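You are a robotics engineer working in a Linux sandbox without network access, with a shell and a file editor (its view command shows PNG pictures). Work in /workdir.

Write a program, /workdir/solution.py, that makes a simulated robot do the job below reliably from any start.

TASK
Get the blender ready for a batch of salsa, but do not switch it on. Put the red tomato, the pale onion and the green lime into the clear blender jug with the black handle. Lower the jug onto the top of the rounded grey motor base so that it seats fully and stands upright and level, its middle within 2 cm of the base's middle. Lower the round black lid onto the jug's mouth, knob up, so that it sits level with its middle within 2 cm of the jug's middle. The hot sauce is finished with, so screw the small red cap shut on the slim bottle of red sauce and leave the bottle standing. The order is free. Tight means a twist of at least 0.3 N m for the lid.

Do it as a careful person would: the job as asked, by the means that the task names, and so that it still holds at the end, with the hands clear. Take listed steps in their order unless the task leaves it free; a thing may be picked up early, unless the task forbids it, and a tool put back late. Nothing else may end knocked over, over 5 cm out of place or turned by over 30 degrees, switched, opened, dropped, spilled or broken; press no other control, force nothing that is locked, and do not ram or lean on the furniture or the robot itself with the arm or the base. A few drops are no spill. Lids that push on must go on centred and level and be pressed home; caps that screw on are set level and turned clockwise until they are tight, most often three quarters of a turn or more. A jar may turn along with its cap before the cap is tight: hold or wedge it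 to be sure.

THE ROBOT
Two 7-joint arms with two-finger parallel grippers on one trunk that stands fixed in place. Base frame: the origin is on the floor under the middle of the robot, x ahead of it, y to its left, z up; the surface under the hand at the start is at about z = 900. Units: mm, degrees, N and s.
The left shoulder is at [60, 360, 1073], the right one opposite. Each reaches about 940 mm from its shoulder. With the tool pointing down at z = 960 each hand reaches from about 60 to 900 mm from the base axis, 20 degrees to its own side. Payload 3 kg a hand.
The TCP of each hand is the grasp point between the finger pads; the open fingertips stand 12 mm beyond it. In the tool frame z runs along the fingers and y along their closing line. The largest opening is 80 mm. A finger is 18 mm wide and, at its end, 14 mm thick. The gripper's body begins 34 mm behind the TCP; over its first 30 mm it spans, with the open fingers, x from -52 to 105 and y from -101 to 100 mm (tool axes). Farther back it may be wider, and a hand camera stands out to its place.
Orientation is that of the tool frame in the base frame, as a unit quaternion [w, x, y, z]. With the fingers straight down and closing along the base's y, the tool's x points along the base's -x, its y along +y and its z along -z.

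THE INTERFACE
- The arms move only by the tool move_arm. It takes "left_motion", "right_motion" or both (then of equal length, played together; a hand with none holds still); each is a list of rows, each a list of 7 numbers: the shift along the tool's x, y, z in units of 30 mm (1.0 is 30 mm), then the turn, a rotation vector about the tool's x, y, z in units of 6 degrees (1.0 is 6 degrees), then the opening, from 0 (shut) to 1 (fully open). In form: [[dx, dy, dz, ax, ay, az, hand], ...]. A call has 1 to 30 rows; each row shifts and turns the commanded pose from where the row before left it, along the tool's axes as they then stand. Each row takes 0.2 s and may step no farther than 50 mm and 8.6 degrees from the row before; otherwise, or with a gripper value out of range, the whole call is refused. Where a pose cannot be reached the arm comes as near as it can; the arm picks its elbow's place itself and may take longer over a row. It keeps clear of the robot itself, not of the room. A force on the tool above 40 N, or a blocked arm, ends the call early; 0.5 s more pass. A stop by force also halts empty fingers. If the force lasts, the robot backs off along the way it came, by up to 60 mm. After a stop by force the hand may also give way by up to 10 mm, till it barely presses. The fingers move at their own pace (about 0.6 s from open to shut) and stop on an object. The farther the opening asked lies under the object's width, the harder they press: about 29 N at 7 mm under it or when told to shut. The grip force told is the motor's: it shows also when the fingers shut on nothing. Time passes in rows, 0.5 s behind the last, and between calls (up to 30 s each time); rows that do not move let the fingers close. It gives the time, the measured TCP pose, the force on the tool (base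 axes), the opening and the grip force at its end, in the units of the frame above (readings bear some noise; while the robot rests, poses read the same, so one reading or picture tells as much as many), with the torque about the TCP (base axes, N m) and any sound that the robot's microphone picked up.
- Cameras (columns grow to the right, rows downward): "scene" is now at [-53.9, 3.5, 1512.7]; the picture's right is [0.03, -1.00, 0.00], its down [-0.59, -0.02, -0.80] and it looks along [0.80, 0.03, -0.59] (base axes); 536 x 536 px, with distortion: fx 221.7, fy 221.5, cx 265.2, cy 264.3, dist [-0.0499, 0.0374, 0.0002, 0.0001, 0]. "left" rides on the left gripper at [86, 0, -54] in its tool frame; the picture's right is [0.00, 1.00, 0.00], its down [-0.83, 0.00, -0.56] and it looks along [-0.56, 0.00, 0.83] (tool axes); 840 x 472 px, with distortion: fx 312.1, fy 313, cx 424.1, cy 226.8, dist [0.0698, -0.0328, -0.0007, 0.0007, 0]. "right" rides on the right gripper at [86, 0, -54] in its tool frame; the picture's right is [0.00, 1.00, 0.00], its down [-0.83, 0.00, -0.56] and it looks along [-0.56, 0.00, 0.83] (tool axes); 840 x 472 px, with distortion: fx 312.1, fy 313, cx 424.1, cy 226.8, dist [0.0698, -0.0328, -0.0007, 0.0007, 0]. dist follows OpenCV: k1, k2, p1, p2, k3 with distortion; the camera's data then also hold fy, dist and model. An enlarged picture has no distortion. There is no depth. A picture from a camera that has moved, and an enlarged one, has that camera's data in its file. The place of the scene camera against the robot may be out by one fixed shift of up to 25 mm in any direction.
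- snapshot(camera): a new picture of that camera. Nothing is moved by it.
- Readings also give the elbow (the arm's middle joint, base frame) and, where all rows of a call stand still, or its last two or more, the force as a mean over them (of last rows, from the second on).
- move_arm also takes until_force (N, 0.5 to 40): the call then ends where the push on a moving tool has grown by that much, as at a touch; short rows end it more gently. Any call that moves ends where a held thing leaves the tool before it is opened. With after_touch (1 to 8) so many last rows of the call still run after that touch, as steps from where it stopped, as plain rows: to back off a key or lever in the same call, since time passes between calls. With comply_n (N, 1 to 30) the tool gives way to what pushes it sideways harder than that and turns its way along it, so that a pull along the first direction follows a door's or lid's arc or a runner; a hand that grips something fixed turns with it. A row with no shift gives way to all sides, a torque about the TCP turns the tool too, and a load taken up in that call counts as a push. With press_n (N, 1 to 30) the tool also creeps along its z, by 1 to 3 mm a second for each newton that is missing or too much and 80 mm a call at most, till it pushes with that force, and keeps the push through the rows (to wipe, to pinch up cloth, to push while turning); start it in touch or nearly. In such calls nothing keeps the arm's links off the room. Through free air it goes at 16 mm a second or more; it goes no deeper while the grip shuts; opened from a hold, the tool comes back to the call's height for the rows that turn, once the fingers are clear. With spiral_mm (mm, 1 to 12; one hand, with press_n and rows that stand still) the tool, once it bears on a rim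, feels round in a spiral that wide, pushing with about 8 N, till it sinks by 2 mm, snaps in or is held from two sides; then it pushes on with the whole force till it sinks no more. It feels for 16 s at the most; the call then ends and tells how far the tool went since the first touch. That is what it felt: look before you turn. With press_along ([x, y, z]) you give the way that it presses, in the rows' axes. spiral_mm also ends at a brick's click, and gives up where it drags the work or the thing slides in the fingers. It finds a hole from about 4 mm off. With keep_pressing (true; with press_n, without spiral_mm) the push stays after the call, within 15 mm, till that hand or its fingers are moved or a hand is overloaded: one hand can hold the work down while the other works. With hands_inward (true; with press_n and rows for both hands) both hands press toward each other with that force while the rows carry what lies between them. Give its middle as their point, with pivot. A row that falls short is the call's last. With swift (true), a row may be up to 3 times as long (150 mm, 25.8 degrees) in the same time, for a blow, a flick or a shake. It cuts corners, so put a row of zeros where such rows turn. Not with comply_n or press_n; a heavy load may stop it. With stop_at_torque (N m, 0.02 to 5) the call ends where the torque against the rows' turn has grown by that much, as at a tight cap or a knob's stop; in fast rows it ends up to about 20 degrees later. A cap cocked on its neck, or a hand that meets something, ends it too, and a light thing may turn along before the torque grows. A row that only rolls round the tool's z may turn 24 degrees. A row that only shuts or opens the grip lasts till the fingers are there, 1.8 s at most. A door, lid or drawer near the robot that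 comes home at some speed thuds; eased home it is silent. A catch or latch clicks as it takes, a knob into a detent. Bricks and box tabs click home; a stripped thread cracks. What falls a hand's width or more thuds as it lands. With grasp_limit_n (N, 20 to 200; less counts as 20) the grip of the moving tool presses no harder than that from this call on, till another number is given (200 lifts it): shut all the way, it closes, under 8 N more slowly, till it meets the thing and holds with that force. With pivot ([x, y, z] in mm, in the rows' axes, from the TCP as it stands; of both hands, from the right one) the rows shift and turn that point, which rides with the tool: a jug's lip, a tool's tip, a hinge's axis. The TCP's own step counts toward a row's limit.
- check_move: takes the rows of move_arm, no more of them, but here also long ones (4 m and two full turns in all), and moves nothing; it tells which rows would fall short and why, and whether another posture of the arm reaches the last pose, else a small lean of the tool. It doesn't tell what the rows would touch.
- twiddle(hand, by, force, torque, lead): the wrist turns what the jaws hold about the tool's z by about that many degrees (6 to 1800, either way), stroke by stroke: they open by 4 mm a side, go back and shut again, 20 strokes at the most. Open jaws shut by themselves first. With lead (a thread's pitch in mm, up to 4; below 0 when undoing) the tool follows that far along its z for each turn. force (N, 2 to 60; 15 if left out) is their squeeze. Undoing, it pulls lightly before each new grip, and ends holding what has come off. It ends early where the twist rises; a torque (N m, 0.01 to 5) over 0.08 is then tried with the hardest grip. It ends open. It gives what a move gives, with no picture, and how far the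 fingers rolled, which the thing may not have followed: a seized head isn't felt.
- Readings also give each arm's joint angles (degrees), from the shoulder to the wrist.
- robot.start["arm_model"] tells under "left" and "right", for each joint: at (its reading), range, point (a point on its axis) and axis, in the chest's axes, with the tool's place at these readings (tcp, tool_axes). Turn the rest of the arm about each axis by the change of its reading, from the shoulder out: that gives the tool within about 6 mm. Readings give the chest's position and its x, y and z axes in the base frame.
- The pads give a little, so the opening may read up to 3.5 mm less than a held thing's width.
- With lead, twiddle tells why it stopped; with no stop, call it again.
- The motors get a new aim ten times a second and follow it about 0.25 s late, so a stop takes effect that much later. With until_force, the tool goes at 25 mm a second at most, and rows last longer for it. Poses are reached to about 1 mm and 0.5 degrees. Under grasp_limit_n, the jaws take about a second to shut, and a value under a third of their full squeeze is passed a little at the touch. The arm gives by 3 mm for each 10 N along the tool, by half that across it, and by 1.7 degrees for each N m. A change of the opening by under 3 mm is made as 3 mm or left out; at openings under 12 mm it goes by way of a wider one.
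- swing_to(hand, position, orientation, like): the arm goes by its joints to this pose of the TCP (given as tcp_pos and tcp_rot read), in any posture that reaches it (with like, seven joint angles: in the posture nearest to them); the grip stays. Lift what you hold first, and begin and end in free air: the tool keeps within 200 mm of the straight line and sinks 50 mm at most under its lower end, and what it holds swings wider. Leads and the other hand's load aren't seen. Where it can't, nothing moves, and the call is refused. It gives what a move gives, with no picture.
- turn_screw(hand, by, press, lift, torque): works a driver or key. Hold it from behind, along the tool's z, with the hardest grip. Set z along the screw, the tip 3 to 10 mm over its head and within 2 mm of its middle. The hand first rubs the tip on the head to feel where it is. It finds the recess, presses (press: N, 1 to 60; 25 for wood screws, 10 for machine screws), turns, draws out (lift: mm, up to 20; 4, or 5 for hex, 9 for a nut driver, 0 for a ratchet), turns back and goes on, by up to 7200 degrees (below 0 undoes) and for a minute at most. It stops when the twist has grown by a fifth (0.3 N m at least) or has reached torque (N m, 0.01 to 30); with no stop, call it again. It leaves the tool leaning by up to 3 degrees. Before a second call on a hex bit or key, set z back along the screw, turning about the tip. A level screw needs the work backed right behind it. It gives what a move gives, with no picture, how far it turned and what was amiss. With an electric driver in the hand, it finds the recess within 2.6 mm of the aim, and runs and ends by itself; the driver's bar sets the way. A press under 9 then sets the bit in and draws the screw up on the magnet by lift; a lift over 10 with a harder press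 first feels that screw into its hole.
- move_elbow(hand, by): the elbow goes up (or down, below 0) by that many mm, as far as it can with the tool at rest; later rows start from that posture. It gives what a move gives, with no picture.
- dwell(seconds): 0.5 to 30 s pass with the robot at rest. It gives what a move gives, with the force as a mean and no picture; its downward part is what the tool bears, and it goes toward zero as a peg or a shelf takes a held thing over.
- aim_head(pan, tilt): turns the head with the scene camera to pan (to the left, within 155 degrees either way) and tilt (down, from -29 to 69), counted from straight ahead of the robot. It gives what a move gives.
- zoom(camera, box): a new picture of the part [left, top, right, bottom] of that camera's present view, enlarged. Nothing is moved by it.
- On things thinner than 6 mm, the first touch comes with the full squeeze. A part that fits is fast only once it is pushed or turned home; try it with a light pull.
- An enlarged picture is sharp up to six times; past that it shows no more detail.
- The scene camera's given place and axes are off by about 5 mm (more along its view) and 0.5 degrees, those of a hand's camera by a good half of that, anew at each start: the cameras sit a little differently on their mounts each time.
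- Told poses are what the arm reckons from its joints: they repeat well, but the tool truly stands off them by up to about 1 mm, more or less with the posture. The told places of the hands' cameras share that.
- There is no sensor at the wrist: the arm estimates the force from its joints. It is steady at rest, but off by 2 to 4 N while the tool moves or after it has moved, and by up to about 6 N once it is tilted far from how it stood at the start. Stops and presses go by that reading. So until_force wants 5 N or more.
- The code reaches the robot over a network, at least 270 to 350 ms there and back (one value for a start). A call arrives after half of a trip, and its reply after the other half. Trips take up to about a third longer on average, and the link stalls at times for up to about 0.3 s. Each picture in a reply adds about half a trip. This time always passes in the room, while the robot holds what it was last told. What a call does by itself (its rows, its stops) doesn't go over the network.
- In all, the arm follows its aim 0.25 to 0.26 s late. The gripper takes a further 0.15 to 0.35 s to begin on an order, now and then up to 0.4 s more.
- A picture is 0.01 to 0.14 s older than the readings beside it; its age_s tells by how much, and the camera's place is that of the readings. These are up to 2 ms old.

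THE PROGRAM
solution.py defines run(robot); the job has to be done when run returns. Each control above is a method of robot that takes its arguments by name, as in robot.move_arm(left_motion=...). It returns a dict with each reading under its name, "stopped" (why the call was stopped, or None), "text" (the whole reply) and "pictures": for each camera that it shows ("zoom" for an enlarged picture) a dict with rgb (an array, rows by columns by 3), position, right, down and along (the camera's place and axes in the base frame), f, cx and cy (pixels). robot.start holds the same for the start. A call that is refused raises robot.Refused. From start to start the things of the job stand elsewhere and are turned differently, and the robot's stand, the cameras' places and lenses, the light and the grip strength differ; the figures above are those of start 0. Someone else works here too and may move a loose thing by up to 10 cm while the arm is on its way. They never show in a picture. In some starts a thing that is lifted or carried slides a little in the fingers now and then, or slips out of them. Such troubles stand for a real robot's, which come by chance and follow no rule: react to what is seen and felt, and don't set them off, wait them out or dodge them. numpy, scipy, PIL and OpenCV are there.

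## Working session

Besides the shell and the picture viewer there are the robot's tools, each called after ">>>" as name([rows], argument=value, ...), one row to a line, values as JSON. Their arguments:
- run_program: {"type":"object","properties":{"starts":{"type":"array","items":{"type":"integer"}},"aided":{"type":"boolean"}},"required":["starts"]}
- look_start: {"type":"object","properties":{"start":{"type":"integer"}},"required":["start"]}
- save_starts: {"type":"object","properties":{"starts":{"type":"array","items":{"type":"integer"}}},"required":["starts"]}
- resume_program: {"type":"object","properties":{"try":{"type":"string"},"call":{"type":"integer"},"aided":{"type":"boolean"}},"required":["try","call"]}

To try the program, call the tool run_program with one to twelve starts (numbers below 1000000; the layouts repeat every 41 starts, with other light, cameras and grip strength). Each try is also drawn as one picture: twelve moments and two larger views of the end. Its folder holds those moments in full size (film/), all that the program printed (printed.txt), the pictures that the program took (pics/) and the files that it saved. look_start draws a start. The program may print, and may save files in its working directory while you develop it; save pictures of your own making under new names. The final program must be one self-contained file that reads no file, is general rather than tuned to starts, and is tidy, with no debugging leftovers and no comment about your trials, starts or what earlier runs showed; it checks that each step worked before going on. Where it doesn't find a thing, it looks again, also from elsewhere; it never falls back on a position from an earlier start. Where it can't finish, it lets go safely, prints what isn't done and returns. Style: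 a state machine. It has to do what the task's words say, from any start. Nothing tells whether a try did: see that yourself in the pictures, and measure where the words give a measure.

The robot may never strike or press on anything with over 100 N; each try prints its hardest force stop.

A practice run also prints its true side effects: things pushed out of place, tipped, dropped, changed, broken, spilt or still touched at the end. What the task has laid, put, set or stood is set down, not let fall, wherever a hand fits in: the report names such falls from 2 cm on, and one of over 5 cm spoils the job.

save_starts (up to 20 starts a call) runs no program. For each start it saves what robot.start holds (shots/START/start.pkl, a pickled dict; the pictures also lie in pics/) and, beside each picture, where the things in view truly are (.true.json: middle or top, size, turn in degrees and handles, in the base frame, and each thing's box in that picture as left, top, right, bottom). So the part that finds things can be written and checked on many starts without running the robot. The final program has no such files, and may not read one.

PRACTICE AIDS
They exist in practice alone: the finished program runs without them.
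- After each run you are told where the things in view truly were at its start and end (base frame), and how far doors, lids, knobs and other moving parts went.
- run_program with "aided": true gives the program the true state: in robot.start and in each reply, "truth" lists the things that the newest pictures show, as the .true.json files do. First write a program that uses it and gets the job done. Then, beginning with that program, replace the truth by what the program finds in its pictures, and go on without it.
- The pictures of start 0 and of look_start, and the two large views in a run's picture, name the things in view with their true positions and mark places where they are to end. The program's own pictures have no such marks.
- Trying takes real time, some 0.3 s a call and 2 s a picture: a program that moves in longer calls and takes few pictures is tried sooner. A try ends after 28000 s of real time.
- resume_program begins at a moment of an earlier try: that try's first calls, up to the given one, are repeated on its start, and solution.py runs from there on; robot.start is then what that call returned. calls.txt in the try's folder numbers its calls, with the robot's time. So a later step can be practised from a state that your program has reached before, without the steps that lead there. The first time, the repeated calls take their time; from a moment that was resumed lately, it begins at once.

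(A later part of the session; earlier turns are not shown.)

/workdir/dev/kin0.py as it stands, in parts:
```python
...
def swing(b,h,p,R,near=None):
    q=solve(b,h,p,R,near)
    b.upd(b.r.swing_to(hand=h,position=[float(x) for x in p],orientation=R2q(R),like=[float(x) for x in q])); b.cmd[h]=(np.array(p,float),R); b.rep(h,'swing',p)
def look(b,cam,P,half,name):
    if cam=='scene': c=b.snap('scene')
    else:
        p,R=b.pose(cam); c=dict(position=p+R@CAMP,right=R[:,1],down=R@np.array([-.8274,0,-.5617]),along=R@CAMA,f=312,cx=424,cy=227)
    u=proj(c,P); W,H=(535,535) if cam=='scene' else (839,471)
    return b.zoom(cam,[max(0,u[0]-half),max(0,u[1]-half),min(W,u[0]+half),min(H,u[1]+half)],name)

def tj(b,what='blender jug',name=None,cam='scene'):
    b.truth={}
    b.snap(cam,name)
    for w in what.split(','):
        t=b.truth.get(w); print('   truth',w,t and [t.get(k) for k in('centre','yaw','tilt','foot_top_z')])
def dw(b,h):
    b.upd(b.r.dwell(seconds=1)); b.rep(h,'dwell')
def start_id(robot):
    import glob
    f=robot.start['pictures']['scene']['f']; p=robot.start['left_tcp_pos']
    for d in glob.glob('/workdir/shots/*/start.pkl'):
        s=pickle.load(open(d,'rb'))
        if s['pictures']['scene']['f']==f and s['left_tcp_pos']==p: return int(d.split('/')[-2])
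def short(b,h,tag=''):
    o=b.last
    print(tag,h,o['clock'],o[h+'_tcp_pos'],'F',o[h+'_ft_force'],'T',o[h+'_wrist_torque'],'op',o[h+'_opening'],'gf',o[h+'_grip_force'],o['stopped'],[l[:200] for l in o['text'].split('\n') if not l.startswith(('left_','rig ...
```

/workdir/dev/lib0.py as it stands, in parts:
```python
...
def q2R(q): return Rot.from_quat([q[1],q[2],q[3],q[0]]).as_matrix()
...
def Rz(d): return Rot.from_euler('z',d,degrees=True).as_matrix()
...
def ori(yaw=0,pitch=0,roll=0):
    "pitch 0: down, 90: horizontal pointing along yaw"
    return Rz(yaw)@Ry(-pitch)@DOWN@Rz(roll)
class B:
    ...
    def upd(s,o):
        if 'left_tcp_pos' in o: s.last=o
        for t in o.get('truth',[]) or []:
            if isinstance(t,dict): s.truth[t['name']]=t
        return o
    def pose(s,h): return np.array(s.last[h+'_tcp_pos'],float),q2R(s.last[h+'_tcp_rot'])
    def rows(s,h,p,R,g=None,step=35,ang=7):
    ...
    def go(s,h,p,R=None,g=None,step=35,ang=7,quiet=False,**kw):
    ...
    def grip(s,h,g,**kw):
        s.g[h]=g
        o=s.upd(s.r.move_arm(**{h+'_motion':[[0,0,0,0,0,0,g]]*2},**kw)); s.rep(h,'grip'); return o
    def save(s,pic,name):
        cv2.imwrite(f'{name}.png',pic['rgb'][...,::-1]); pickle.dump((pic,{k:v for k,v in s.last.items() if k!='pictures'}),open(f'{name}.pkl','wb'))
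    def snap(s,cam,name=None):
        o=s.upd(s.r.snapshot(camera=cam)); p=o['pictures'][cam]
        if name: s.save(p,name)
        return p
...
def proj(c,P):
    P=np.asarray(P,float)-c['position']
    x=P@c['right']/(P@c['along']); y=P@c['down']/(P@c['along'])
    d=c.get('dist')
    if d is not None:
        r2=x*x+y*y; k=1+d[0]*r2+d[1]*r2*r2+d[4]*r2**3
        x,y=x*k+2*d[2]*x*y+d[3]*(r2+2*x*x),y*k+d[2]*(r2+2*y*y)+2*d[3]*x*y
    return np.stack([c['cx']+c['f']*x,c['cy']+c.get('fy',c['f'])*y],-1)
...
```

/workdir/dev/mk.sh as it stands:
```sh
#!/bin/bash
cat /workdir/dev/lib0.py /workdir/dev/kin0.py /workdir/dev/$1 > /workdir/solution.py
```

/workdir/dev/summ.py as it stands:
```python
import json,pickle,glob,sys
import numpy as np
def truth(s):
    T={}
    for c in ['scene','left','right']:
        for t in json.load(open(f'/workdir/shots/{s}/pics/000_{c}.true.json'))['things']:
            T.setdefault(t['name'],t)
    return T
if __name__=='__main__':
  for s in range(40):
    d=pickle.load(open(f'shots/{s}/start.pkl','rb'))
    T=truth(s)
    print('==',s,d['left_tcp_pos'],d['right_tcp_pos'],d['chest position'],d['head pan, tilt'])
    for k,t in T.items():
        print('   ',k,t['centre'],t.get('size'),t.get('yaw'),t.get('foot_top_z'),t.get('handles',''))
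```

View /workdir/v/a.png

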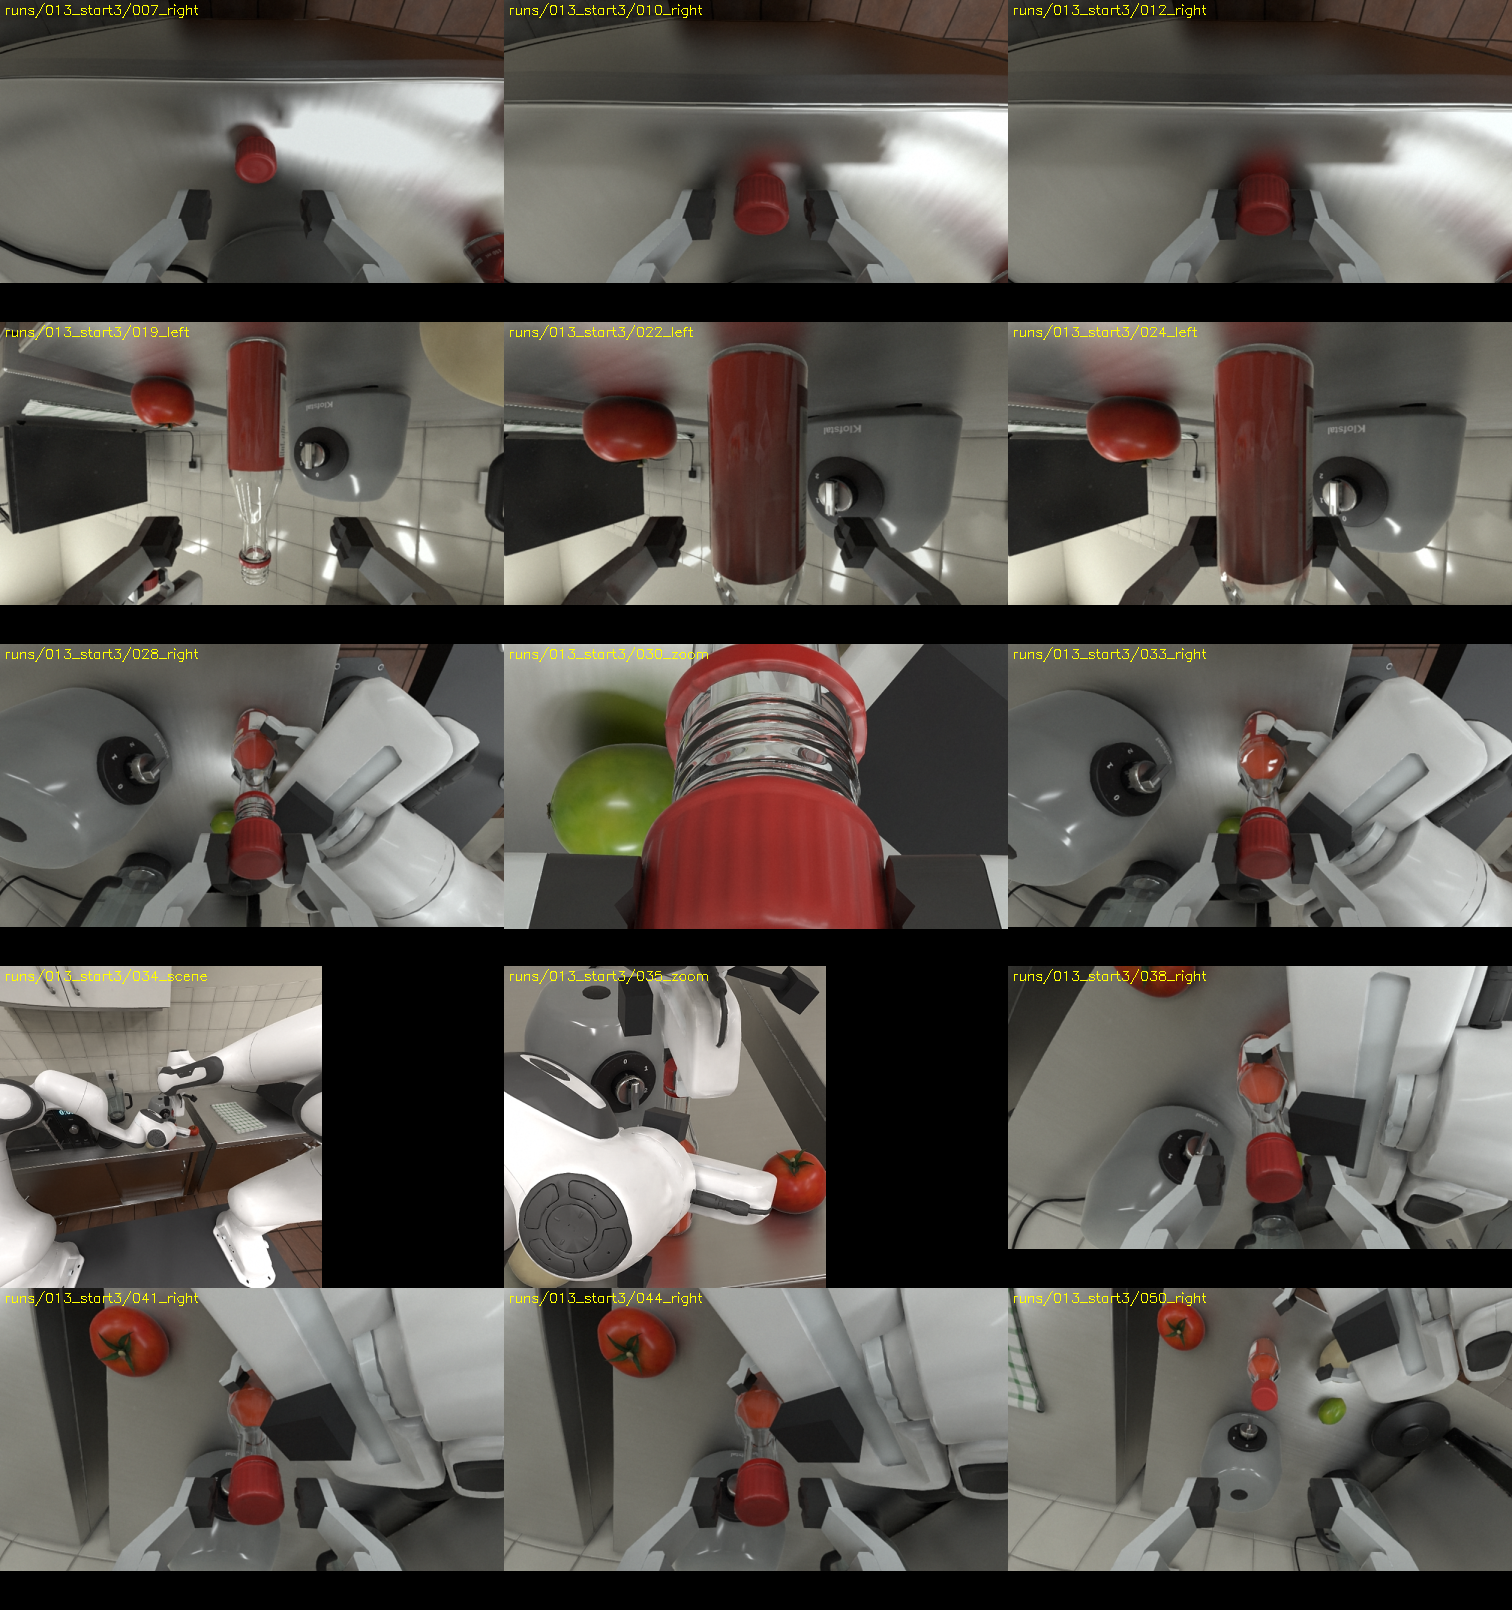

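```bash
cd /workdir; python3 - <<'EOF'
s=open('dev/kin0.py').read()
s=s.replace("('left_','right_','clock','chest','head')","('left_','right_','clock','chest','head','left joints','right joints','stopped in')").replace("o['stopped'],[l[:200]","(o['stopped'] or '')[:70],[l[:200]")
open('dev/kin0.py','w').write(s)
EOF
cat > dev/e10.py <<'EOF'
def run(robot):
    A=np.array
    b=B(robot); B.rep=lambda s,h,tag='',p=None: short(s,h,tag)
    if robot.start['clock']>5:
        h='right'; ax=A([706,-100.])
        R=ori(40,35,180); p=A([515,118,943.]); d=R[:,2]
        b.go(h,[400,50,1200],R,g=1,quiet=True); b.go(h,p-80*d,R,quiet=True); b.go(h,p+[0,0,15],R,quiet=True); b.snap(h); b.go(h,p+[0,0,-12],R,step=5,until_force=6); p=b.pose(h)[0]; b.go(h,p+[0,0,1.5],R); b.grip(h,0); b.snap(h)
        b.go(h,[480,100,1100],R,step=20,quiet=True); tj(b,'blender lid'); 
        b.go(h,[480,50,1330],R,step=20,quiet=True); R=ori(20,35,180)
        b.go(h,[ax[0],ax[1],1320],R,step=20,quiet=True); b.snap(h); tj(b,'blender lid,blender jug'); look(b,'scene',[706,-100,1260],40,None)
        p=b.pose(h)[0]+(A(b.truth['blender jug']['centre'])+[0,25,0]-A(b.truth['blender lid']['centre']))*[1,1,0]
        for off in (0,3,6,10):
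            b.go(h,[p[0],p[1]+off,1305],R,step=20,quiet=True)
            b.go(h,[p[0],p[1]+off,1260],R,step=5,until_force=6); tj(b,'blender lid,blender jug')
        b.grip(h,1); b.go(h,[ax[0]-30,ax[1],1340],R,quiet=True); b.snap(h); b.go(h,[450,-300,1340],R,quiet=True);tj(b,'blender lid,blender jug');  look(b,'scene',[706,-100,1200],55,None)
    else:
        sid=start_id(robot); h='left'
        T=dict(b.truth); j=T['blender jug']; ax=A(j['centre'])*[1,1,0]+[0,25,0]
        b.go('right',[350,-350,1400],ori(0,0),quiet=True)
        pitch={13:40,36:30}[sid]; yaw=-50
        side=Rz(yaw)@A([0,-1.,0]); R=ori(yaw,pitch,180); d=R[:,2]
        # pinch on the side towards the robot's right, clear of the handle
        yaw=-65; side=Rz(yaw)@A([0,-1.,0]); R=ori(yaw,pitch,180); d=R[:,2]
        p=ax+67*side+[0,0,1105-{40:14,30:18}[pitch]]
        swing(b,h,[650,100,1250],R); b.go(h,p+[0,0,50],R,g=0.5); b.snap(h); b.go(h,p,R,step=10,until_force=8); b.grip(h,0); tj(b); b.snap(h)
        b.go(h,p+[0,0,20],R,step=8); tj(b); b.go(h,p+[-20,40,60],R,step=15); tj(b); dw(b,h); tj(b); look(b,'scene',ax+[0,0,1050],50,None)
        b.go(h,p+[-20,40,-10],R,step=5,until_force=10); tj(b); b.grip(h,.5); tj(b)
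EOF
dev/mk.sh e10.py; tail -4 runs/012_start0/calls.txt
```

```text
86 145.1 s snapshot
87 147.8 s move_arm
88 148.2 s snapshot
89 148.6 s zoom
```

>>> run_program(starts=[13,36], aided=true)

```text
start 13: the program ran to its end; ended at 31 s after 20 calls; force stops 0; side effects: none; picture: runs/014_start13/film.png
truly, at the start (base frame, mm): tomato middle [536.0, -237.0, 925.0], turned -177.0 degrees; blender jug middle [912.0, 37.0, 1003.0], turned -90.0 degrees; onion middle [511.0, -12.0, 939.0], turned 64.0 degrees; lime middle [471.0, -126.0, 923.0], turned 30.0 degrees; blender middle [701.0, -59.0, 975.0], turned 128.0 degrees; blender lid middle [568.0, 226.0, 919.0], turned 64.0 degrees; hot sauce bottle middle [635.0, -234.0, 991.0], turned 66.0 degrees; blender drive middle [701.0, -59.0, 1046.0], turned to 0.5 degrees (shut 0.0, open 180.0); microwave time dial middle [483.0, 361.0, 1057.0], turned to 0.0 degrees (shut 0.0, open 330.0)
truly, at the end (base frame, mm): tomato middle [536.0, -237.0, 925.0], turned -177.0 degrees; blender jug middle [886.0, 74.0, 1003.0], turned -91.0 degrees; onion middle [511.0, -12.0, 939.0], turned 64.0 degrees; lime middle [471.0, -126.0, 923.0], turned 30.0 degrees; blender middle [701.0, -59.0, 975.0], turned 128.0 degrees; blender lid middle [568.0, 226.0, 919.0], turned 64.0 degrees; hot sauce bottle middle [635.0, -234.0, 991.0], turned 66.0 degrees; blender speed dial middle [774.0, -2.0, 985.0], turned to 0.0 degrees (shut 0.0, open 120.0); blender drive middle [701.0, -59.0, 1046.0], turned to 0.5 degrees (shut 0.0, open 180.0); blender cord middle [855.0, -152.0, 971.0]; microwave cord middle [1018.0, 306.0, 932.0]; blender plug middle [1099.0, -170.0, 1080.0], turned -90.0 degrees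; lid middle [750.0, -250.0, 909.0], turned -90.0 degrees
truly, parts that move: blender drive turns from 0 (shut) to 180 (open) degrees: 0.5 at the start, 0.5 to 0.5 on the way, 0.5 at the end; microwave time dial turns from 0 (shut) to 330 (open) degrees: 0 at the start, 0 to 0 on the way, 0 at the end; blender speed dial turns from 0 (shut) to 120 (open) degrees: 0 at the start, 0 to 0 on the way, 0 at the end; microwave start button slides from 0 (shut) to 2 (open) mm: -0 at the start, -0 to -0 on the way, -0 at the end; microwave stop button slides from 0 (shut) to 2 (open) mm: -0 at the start, -0 to -0 on the way, -0 at the end
ik [-81.6 -29.5  80.6 100.4  68.1  73.7 102.8] 0.0 elbow [ 119.2  205.5 1354.4]
swing left 6.2 [649.9, 100.0, 1250.2] F [1.0, 2.8, -1.4] T [-0.38, 0.0, 0.0] op 80.0 gf 0.0  []
go left 8.6 [852.0, 34.7, 1141.4] F [0.5, 1.5, -1.5] T [-0.17, -0.07, -0.05] op 39.9 gf 0.0  []
go left 12.0 [851.4, 32.9, 1090.9] F [0.1, 3.8, -1.7] T [-0.35, -0.05, 0.11] op 39.9 gf 0.1  []
grip left 13.8 [852.3, 33.5, 1091.8] F [0.3, 4.7, -0.6] T [-0.03, -0.66, 0.09] op 3.1 gf 35.1  []
   truth blender jug [[911.0, 37.0, 1003.0], -90.0, 0, [900.0, 1106.0]]
go left 17.1 [850.7, 32.4, 1110.1] F [-0.2, 2.6, -9.4] T [-0.45, 0.21, -0.01] op 2.9 gf 34.5  []
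   truth blender jug [[904.0, 34.0, 1017.0], -90.0, 5, [907.0, 1127.0]]
go left 19.8 [831.7, 74.1, 1150.5] F [1.0, 2.8, -9.0] T [-0.55, 0.45, -0.08] op 2.9 gf 34.8  []
   truth blender jug [[887.0, 75.0, 1059.0], -91.0, 3, [952.0, 1167.0]]
dwell left 22.2 [831.6, 74.1, 1151.2] F [0.9, 2.6, -8.8] T [-0.56, 0.44, -0.03] op 2.9 gf 35.0  []
   truth blender jug [[887.0, 75.0, 1059.0], -91.0, 3, [952.0, 1167.0]]
go left 27.7 [832.2, 74.0, 1094.0] F [0.2, 4.5, -6.9] T [-0.58, 0.05, -0.06] op 2.9 gf 35.3 stopped in row 15 (left hand): the force on the tool changed by as muc []
   truth blender jug [[889.0, 75.0, 1004.0], -91.0, 2, [899.0, 1109.0]]
grip left 30.6 [832.1, 73.9, 1094.3] F [-0.1, 4.6, -3.4] T [-0.66, 0.01, -0.02] op 39.9 gf 0.0  []
   truth blender jug [[886.0, 74.0, 1003.0], -91.0, 0, [900.0, 1105.0]]

start 36: the program ran to its end; ended at 32 s after 20 calls; force stops 0; side effects: none; picture: runs/014_start36/film.png
truly, at the start (base frame, mm): tomato middle [549.0, -228.0, 925.0], turned 103.0 degrees; blender jug middle [889.0, 50.0, 1003.0], turned -90.0 degrees; onion middle [499.0, 134.0, 939.0], turned -28.0 degrees; lime middle [535.0, -89.0, 923.0], turned -124.0 degrees; blender middle [710.0, -50.0, 975.0], turned -8.0 degrees; blender lid middle [673.0, 220.0, 919.0], turned -93.0 degrees; hot sauce bottle middle [667.0, -220.0, 991.0], turned -117.0 degrees; microwave time dial middle [483.0, 361.0, 1057.0], turned to 0.0 degrees (shut 0.0, open 330.0); microwave start button middle [492.0, 339.0, 949.0], slid to -0.0 (shut 0.0, open 2.0); microwave stop button middle [492.0, 383.0, 949.0], slid to -0.0 (shut 0.0, open 2.0); blender drive middle [710.0, -50.0, 1046.0], turned to -0.0 degrees (shut 0.0, open 180.0); blender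 speed dial middle [696.0, -142.0, 985.0], turned to 0.0 degrees (shut 0.0, open 120.0); microwave door middle [508.0, 606.0, 1051.0], turned to 0.0 degrees (shut 0.0, open 100.0)
truly, at the end (base frame, mm): tomato middle [549.0, -228.0, 925.0], turned 103.0 degrees; blender jug middle [863.0, 84.0, 1003.0], turned -91.0 degrees; onion middle [499.0, 134.0, 939.0], turned -28.0 degrees; lime middle [535.0, -89.0, 923.0], turned -124.0 degrees; blender middle [710.0, -50.0, 975.0], turned -8.0 degrees; blender lid middle [673.0, 220.0, 919.0], turned -93.0 degrees; hot sauce bottle middle [667.0, -220.0, 991.0], turned -117.0 degrees; blender drive middle [710.0, -50.0, 1046.0], turned to -0.0 degrees (shut 0.0, open 180.0); blender cord middle [927.0, -59.0, 942.0]; blender speed dial middle [696.0, -142.0, 985.0], turned to 0.0 degrees (shut 0.0, open 120.0); microwave cord middle [1018.0, 306.0, 932.0]; blender plug middle [1099.0, -170.0, 1080.0], turned -90.0 degrees; lid middle [750.0, -250.0, 909.0], turned -90.0 degrees; microwave time dial middle [483.0, 361.0, 1057.0], turned to 0.0 degrees (shut 0.0, open 330.0); microwave start button middle [492.0, 339.0, 949.0], slid to -0.0 (shut 0.0, open 2.0)
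truly, parts that move: microwave time dial turns from 0 (shut) to 330 (open) degrees: 0 at the start, 0 to 0 on the way, 0 at the end; microwave start button slides from 0 (shut) to 2 (open) mm: -0 at the start, -0 to -0 on the way, -0 at the end; microwave stop button slides from 0 (shut) to 2 (open) mm: -0 at the start, -0 to -0 on the way, -0 at the end; blender drive turns from 0 (shut) to 180 (open) degrees: -0 at the start, -0 to -0 on the way, -0 at the end; blender speed dial turns from 0 (shut) to 120 (open) degrees: 0 at the start, 0 to 0 on the way, 0 at the end; microwave door turns from 0 (shut) to 100 (open) degrees: 0 at the start, 0 to 0 on the way, 0 at the end
ik [-87.7 -34.   83.   93.4  62.2  81.2 107.6] 0.0 elbow [ 135.2  188.6 1340.5]
swing left 7.2 [650.1, 99.7, 1249.7] F [0.6, 1.1, -0.8] T [-0.11, 0.03, -0.16] op 79.9 gf 0.1  []
go left 9.6 [828.5, 46.8, 1137.6] F [-1.0, 1.0, -1.0] T [-0.1, 0.26, -0.04] op 40.0 gf 0.0  []
go left 13.0 [828.4, 46.8, 1086.9] F [-0.6, 1.3, -1.6] T [-0.1, 0.16, -0.13] op 40.0 gf 0.0  []
grip left 14.8 [828.7, 46.6, 1087.7] F [0.5, 1.6, -0.3] T [0.2, -0.36, -0.01] op 3.2 gf 31.6  []
   truth blender jug [[888.0, 49.0, 1003.0], -90.0, 0, [900.0, 1106.0]]
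go left 18.0 [828.6, 47.1, 1105.8] F [-0.2, 1.7, -9.2] T [-0.32, 0.5, -0.3] op 2.9 gf 32.1  []
   truth blender jug [[881.0, 45.0, 1017.0], -90.0, 5, [906.0, 1129.0]]
go left 20.5 [808.0, 87.4, 1147.3] F [-0.7, 0.3, -8.0] T [0.08, 0.5, 0.02] op 2.9 gf 31.7  []
   truth blender jug [[863.0, 86.0, 1060.0], -91.0, 3, [952.0, 1168.0]]
dwell left 22.9 [807.7, 86.6, 1147.4] F [-0.5, 1.5, -8.9] T [-0.13, 0.6, -0.01] op 2.9 gf 32.3  []
   truth blender jug [[863.0, 86.0, 1060.0], -91.0, 3, [952.0, 1168.0]]
go left 28.1 [808.7, 86.2, 1090.9] F [-0.4, 1.4, -6.6] T [0.08, 0.3, -0.1] op 2.9 gf 32.2 stopped in row 15 (left hand): the force on the tool changed by as muc []
   truth blender jug [[866.0, 87.0, 1004.0], -91.0, 2, [898.0, 1110.0]]
grip left 31.1 [808.0, 86.3, 1089.4] F [-0.5, 0.4, -2.5] T [0.06, 0.18, -0.19] op 40.0 gf 0.0  []
   truth blender jug [[863.0, 84.0, 1003.0], -91.0, 0, [900.0, 1105.0]]
```

>>> resume_program(try="012_start0", call=87, aided=true)

```text
start 0: the program ran to its end; ended at 194 s after 35 calls; force stops 0; side effects: none; picture: runs/015_start0/film.png
truly, at the start (base frame, mm): tomato middle [522.0, -209.0, 925.0], turned 128.0 degrees; blender jug middle [663.0, 152.0, 1003.0], turned -90.0 degrees; onion middle [499.0, 9.0, 939.0], turned -109.0 degrees; lime middle [491.0, -109.0, 923.0], turned -28.0 degrees; blender middle [706.0, -102.0, 975.0], turned -101.0 degrees; blender lid middle [495.0, 204.0, 919.0], turned 97.0 degrees; hot sauce bottle middle [815.0, -246.0, 991.0], turned 56.0 degrees; microwave time dial middle [483.0, 362.0, 1057.0], turned to 0.0 degrees (shut 0.0, open 330.0)
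truly, at the end (base frame, mm): tomato middle [729.0, -120.0, 1163.0], turned 166.0 degrees; blender jug middle [706.0, -125.0, 1153.0], turned -88.0 degrees; onion middle [721.0, -85.0, 1119.0], turned -110.0 degrees; lime middle [682.0, -129.0, 1129.0], turned -26.0 degrees; blender middle [706.0, -102.0, 975.0], turned -101.0 degrees; blender lid middle [705.0, -91.0, 1269.0], turned 83.0 degrees; hot sauce bottle middle [815.0, -246.0, 991.0], turned 56.0 degrees; microwave time dial middle [483.0, 362.0, 1057.0], turned to 0.0 degrees (shut 0.0, open 330.0); blender drive middle [706.0, -102.0, 1046.0], turned to 0.0 degrees (shut 0.0, open 180.0); blender speed dial middle [615.0, -85.0, 985.0], turned to 0.0 degrees (shut 0.0, open 120.0)
truly, parts that move: microwave time dial turns from 0 (shut) to 330 (open) degrees: 0 at the start, 0 to 0 on the way, 0 at the end; blender drive turns from 0 (shut) to 180 (open) degrees: -0 at the start, -0 to -0 on the way, 0 at the end; blender speed dial turns from 0 (shut) to 120 (open) degrees: 0 at the start, 0 to 0 on the way, 0 at the end; microwave start button slides from 0 (shut) to 2 (open) mm: -0 at the start, -0 to -0 on the way, -0 at the end; microwave stop button slides from 0 (shut) to 2 (open) mm: -0 at the start, -0 to -0 on the way, -0 at the end; right steel cupboard sliding door slides from 0 (shut) to 440 (open) mm: 0 at the start, 0 to 0 on the way, 0 at the end; microwave door turns from 0 (shut) to 100 (open) degrees: 0 at the start, 0 to 0 on the way, 0 at the end; microwave turntable turns from 0 (shut) to 90 (open) degrees: 0 at the start, 0 to 0 on the way, 0 at the end
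go right 157.0 [514.6, 118.3, 940.0] F [-1.0, -1.0, 2.0] T [-0.19, -0.23, 0.14] op 79.9 gf 0.0 stopped in row 6 (right hand): the force on the tool changed by as muc []
go right 158.0 [514.9, 117.9, 941.4] F [-0.7, -1.2, 1.0] T [-0.21, -0.16, 0.17] op 79.9 gf 0.0  []
grip right 160.2 [514.9, 118.0, 941.4] F [-0.5, -1.2, 1.2] T [-0.22, -0.19, 0.13] op 51.1 gf 28.7  []
   truth blender lid [[479.0, 100.0, 1079.0], 102.0, 0, [1059.0, 1098.0]]
   truth blender lid [[705.0, -102.0, 1299.0], 82.0, 0, [1279.0, 1319.0]]
   truth blender jug [[706.0, -125.0, 1153.0], -89.0, 0, [1050.0, 1255.0]]
go right 175.6 [706.2, -99.2, 1284.1] F [0.0, -3.0, 1.8] T [-0.06, -0.26, 0.34] op 51.1 gf 29.0 stopped in row 6 (right hand): the force on the tool changed by as muc []
   truth blender lid [[706.0, -99.0, 1262.0], 82.0, 0, [1243.0, 1282.0]]
   truth blender jug [[706.0, -125.0, 1153.0], -88.0, 0, [1050.0, 1255.0]]
go right 179.5 [706.2, -97.8, 1283.9] F [-1.3, -2.5, 1.0] T [0.05, -0.33, 0.26] op 51.1 gf 28.8 stopped in row 7 (right hand): the force on the tool changed by as muc []
   truth blender lid [[706.0, -98.0, 1262.0], 82.0, 0, [1243.0, 1282.0]]
   truth blender jug [[706.0, -125.0, 1153.0], -89.0, 0, [1050.0, 1255.0]]
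go right 182.8 [705.4, -93.1, 1296.7] F [0.1, -1.2, 1.5] T [-0.02, -0.1, 0.21] op 51.1 gf 29.2 stopped in row 4 (right hand): the force on the tool changed by as muc []
   truth blender lid [[706.0, -93.0, 1275.0], 82.0, 0, [1255.0, 1295.0]]
   truth blender jug [[706.0, -125.0, 1153.0], -89.0, 0, [1050.0, 1255.0]]
go right 185.8 [706.5, -89.2, 1296.7] F [-1.3, -1.7, 2.7] T [0.0, -0.19, 0.3] op 51.1 gf 28.8 stopped in row 3 (right hand): the force on the tool changed by as muc []
   truth blender lid [[706.0, -90.0, 1275.0], 82.0, 0, [1255.0, 1295.0]]
   truth blender jug [[706.0, -125.0, 1153.0], -89.0, 0, [1050.0, 1255.0]]
grip right 188.1 [706.4, -89.3, 1296.9] F [-1.1, -1.5, 2.0] T [-0.05, -0.15, 0.26] op 79.9 gf 0.1  []
   truth blender lid [[705.0, -91.0, 1269.0], 83.0, 9, [1237.0, 1302.0]]
   truth blender jug [[706.0, -125.0, 1153.0], -88.0, 0, [1050.0, 1255.0]]
```

```bash
cd /workdir; cat runs/013_start3/pics/030_zoom.json; echo; cat runs/013_start3/pics/028_right.json; echo; cat > dev/fing.py <<'EOF'
import cv2,numpy as np,json,glob,pickle
from scipy.ndimage import map_coordinates as mc
from scipy.optimize import least_squares
def undist(c,uv):
    K=np.array([[c['f'],0,c['cx']],[0,c['fy'],c['cy']],[0,0,1]])
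    return cv2.undistortPoints(np.array(uv,float).reshape(-1,1,2),K,np.array(c['dist'],float)).reshape(-1,2)
def corner(im,side,w):
    g=np.log(cv2.GaussianBlur(im.astype(np.float32).mean(2),(0,0),.8)+8)
    u0=424+side*(w/2+9)*3.75
    A=np.array([[side*(-1-t*19),-2-t*36] for t in np.linspace(0.1,.9,12)]); Bp=np.array([[side*(-1-t*17),2+t*32] for t in np.linspace(.1,.9,12)])
    P=np.vstack([A,Bp]); best=None
    U,V=np.meshgrid(np.arange(-30,30,.5)+u0,np.arange(345,395,.5))
    s=0
    for p in P:
        s=s+np.clip(mc(g,[V+p[1],U+p[0]+side*2],order=1)-mc(g,[V+p[1],U+p[0]-side*2],order=1),-1,1)
    i=np.unravel_index(s.argmax(),s.shape); u,v=U[i],V[i]
    L=[]
    for Q in(A,Bp):
        pts=[]
        for p in Q:
            t=np.arange(-5,5.01,.25); pr=mc(g,[0*t+v+p[1],u+p[0]+side*t],order=1); e=np.exp(pr); d=np.gradient(e); d=np.maximum(d-.4*d.max(),0)
            pts.append([u+p[0]+side*(d@t)/d.sum(),v+p[1]])
        pts=np.array(pts); L.append(np.polyfit(pts[:,1],pts[:,0],1))
    vv=(L[1][1]-L[0][1])/(L[0][0]-L[1][0]); return np.array([np.polyval(L[0],vv),vv]),L[0][0],L[1][0]
if __name__=='__main__':
    R=[]
    for s in range(60):
        for h in('left','right'):
            c=json.load(open(f'shots/{s}/pics/000_{h}.json')); im=cv2.imread(f'shots/{s}/pics/000_{h}.png')
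            a=[corner(im,sd,80) for sd in(-1,1)]
            R.append(np.r_[undist(c,[a[0][0],a[1][0]]).ravel(),a[0][1],a[0][2],a[1][1],a[1][2],c['f'],c['cx'],c['cy']])
    R=np.array(R); np.set_printoptions(precision=4,suppress=True,linewidth=200); print(np.median(R,0),R.mean(0),R.std(0),sep='\n'); print(R[:6])
    for f,w in [('runs/013_start3/pics/000_right',79.9),('runs/013_start3/pics/007_right',47.9),('runs/013_start3/pics/012_right',26.6),('runs/012_start0/pics/086_right',79.9),('runs/012_start0/pics/096_right',0)]:
        c=json.load(open(f+'.json')); im=cv2.imread(f+'.png'); print(w,undist(c,[corner(im,sd,w)[0] for sd in(-1,1)]).ravel())
EOF
python3 dev/fing.py
```

```text
{"position": [511.1, -262.9, 1158.3], "right": [-1.0, -0.0021, -0.0021], "down": [-0.003, 0.8263, 0.5633], "along": [0.0006, 0.5633, -0.8263], "f": 1498.5, "cx": 420.6, "cy": -72.6, "age_s": 0.021}
{"position": [509.8, -264.8, 1158.3], "right": [-1.0, -0.0023, -0.0024], "down": [-0.0032, 0.8263, 0.5633], "along": [0.0006, 0.5633, -0.8263], "f": 312.1, "cx": 424.1, "cy": 226.8, "fy": 313.0, "dist": [0.0698, -0.0328, -0.0007, 0.0007, 0], "model": "radial", "age_s": 0.029}
[ -0.5871   0.4234   0.5822   0.4224  -0.5514   0.5673   0.5533  -0.5521 312.1    424.1    226.8   ]
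[ -0.5885   0.4251   0.5837   0.425   -0.5514   0.5619   0.5523  -0.5558 312.1    424.1    226.8   ]
[0.0311 0.0269 0.0369 0.0276 0.0261 0.0412 0.0277 0.0471 0.     0.     0.    ]
[[ -0.5703   0.4201   0.5899   0.4173  -0.5348   0.5673   0.5659  -0.5576 312.1    424.1    226.8   ]
 [ -0.5791   0.4382   0.5809   0.4318  -0.5331   0.562    0.5421  -0.5271 312.1    424.1    226.8   ]
 [ -0.582    0.4073   0.5493   0.4052  -0.5501   0.5772   0.5355  -0.5125 312.1    424.1    226.8   ]
 [ -0.5666   0.4329   0.5949   0.4259  -0.511    0.5347   0.5629  -0.5606 312.1    424.1    226.8   ]
 [ -0.6055   0.4286   0.5733   0.4218  -0.5684   0.6069   0.5404  -0.5205 312.1    424.1    226.8   ]
 [ -0.5693   0.3971   0.5258   0.3963  -0.5451   0.5212   0.506   -0.4849 312.1    424.1    226.8   ]]
79.9 [-0.5935  0.4154  0.6105  0.4206]
47.9 [-0.3968  0.4153  0.4151  0.4182]
26.6 [-0.267   0.4161  0.2855  0.4169]
79.9 [-0.5796  0.4361  0.5803  0.433 ]
0 [nan nan nan nan]/workdir/dev/fing.py:22: RuntimeWarning: invalid value encountered in scalar divide
  pts.append([u+p[0]+side*(d@t)/d.sum(),v+p[1]])
```

```bash
mkdir -p /workdir/src; cd /workdir; cat > src/a_head.py <<'EOF'
"""Gets a blender ready for salsa and shuts the hot sauce. Units: mm, degrees, N."""
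import itertools

import cv2
import numpy as np
from scipy.sparse.csgraph import dijkstra
from scipy.spatial.transform import Rotation

HANDS = ("left", "right")
FRUITS = ("onion", "lime", "tomato")
COUNTER = 900.0
UP = np.array([0.0, 0.0, 1.0])


class Trouble(Exception):
    """A step did not go as meant; the state machine looks again and retries."""


# ---------------------------------------------------------------- geometry

def spin(axis, degrees):
    """Rotation matrices about one axis, for any array of angles."""
    x, y, z = axis
    k = np.array([[0, -z, y], [z, 0, -x], [-y, x, 0]], float)
    t = np.radians(np.asarray(degrees, float))[..., None, None]
    return np.eye(3) + np.sin(t) * k + (1 - np.cos(t)) * (k @ k)


def tool_axes(yaw, pitch=0.0, roll=0.0):
    """Fingers down, tipped by pitch towards the heading yaw, then rolled about themselves.

    With roll 0 the hand camera is on the low side, with roll 180 on the high side."""
    return spin(UP, yaw) @ spin((0, -1, 0), pitch) @ np.diag([-1.0, 1, -1]) @ spin(UP, roll)


def heading(degrees):
    t = np.radians(np.asarray(degrees, float))
    return np.stack([np.cos(t), np.sin(t), 0 * t], -1)


def bearing(v):
    return np.degrees(np.arctan2(v[..., 1], v[..., 0]))


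def wrap(degrees):
    return (degrees + 180) % 360 - 180


def norm(v):
    return np.linalg.norm(v, axis=-1)


def unit(v):
    return v / (norm(v)[..., None] + 1e-9)


def flat(v):
    return np.asarray(v, float) * (1, 1, 0)


def apply(rot, v):
    return (rot @ np.asarray(v, float)[..., None])[..., 0]


def rotvec(rot):
    return Rotation.from_matrix(rot).as_rotvec()


def grid(*axes):
    return np.stack(np.meshgrid(*axes, indexing="ij"), -1).reshape(-1, len(axes)).astype(float)


def span(reach, step):
    return np.arange(-round(reach / step), round(reach / step) + 1) * step
EOF
cat > dev/vtest0.py <<'EOF'
import sys,pickle,json; sys.path.insert(0,'/workdir/dev')
exec(open('/workdir/src/a_head.py').read())
from summ import truth
from lib0 import proj,q2R
np.set_printoptions(precision=1,suppress=True,linewidth=200)
acc={}
for s in [0,1,3,4,5,7,8,9,10,11,12,20,22,24,27,29,30,31,40,13]:
    d=pickle.load(open(f'/workdir/shots/{s}/start.pkl','rb')); T=truth(s)
    off=np.round((np.array(T['microwave time dial']['centre'])-(483,362,1057))/50)*50
    for h in HANDS:
        c=d['pictures'][h]; R=q2R(d[h+'_tcp_rot'])
        if s<4: print(R.T@(np.array(c['position'])-d[h+'_tcp_pos']),np.round(R.T@c['along'],4).tolist())
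        for z in (900,1186):
            G=grid(np.arange(1150,350,-2),np.arange(850,-550,-2),[z])+off
            uv=proj(c,G).astype(np.float32).reshape(400,700,2)
            im=cv2.remap(c['rgb'],uv[...,0],uv[...,1],cv2.INTER_LINEAR).astype(float)
            m=(im.sum(2)>0)&(uv[...,1]<310)
            a=acc.setdefault((h,z),[0,0]); a[0]=a[0]+im*m[...,None]; a[1]=a[1]+m
out=[]
for z in(900,1186):
    row=[]
    for h in HANDS:
        a=acc[h,z]; im=np.clip(a[0]/np.maximum(a[1],1)[...,None]*1.3,0,255).astype(np.uint8)[...,::-1].copy()
        for x in range(400,1150,100): cv2.putText(im,str(x),(0,(1150-x)//2),0,.35,(0,255,255)); cv2.line(im,(0,(1150-x)//2),(30,(1150-x)//2),(0,255,255))
        for y in range(-500,850,100): cv2.putText(im,str(y),((850-y)//2,395),0,.35,(0,255,255)); cv2.line(im,((850-y)//2,380),((850-y)//2,400),(0,255,255))
        row.append(im)
    out.append(np.hstack(row))
cv2.imwrite('/workdir/v/a.png',np.vstack(out))
EOF
python3 dev/vtest0.py
```

```text
[ 86.7   0.1 -52.9] [-0.5634, -0.0004, 0.8263]
[ 86.5   0.3 -55. ] [-0.563, -0.0006, 0.8265]
[ 86.6  -0.3 -52.6] [-0.5647, -0.0001, 0.8253]
[ 86.5  -0.4 -55.4] [-0.5636, 0.0007, 0.8261]
[ 86.    0.3 -52.8] [-0.5633, 0.0006, 0.8263]
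[ 86.1   0.4 -54.9] [-0.5622, 0.0012, 0.827]
```

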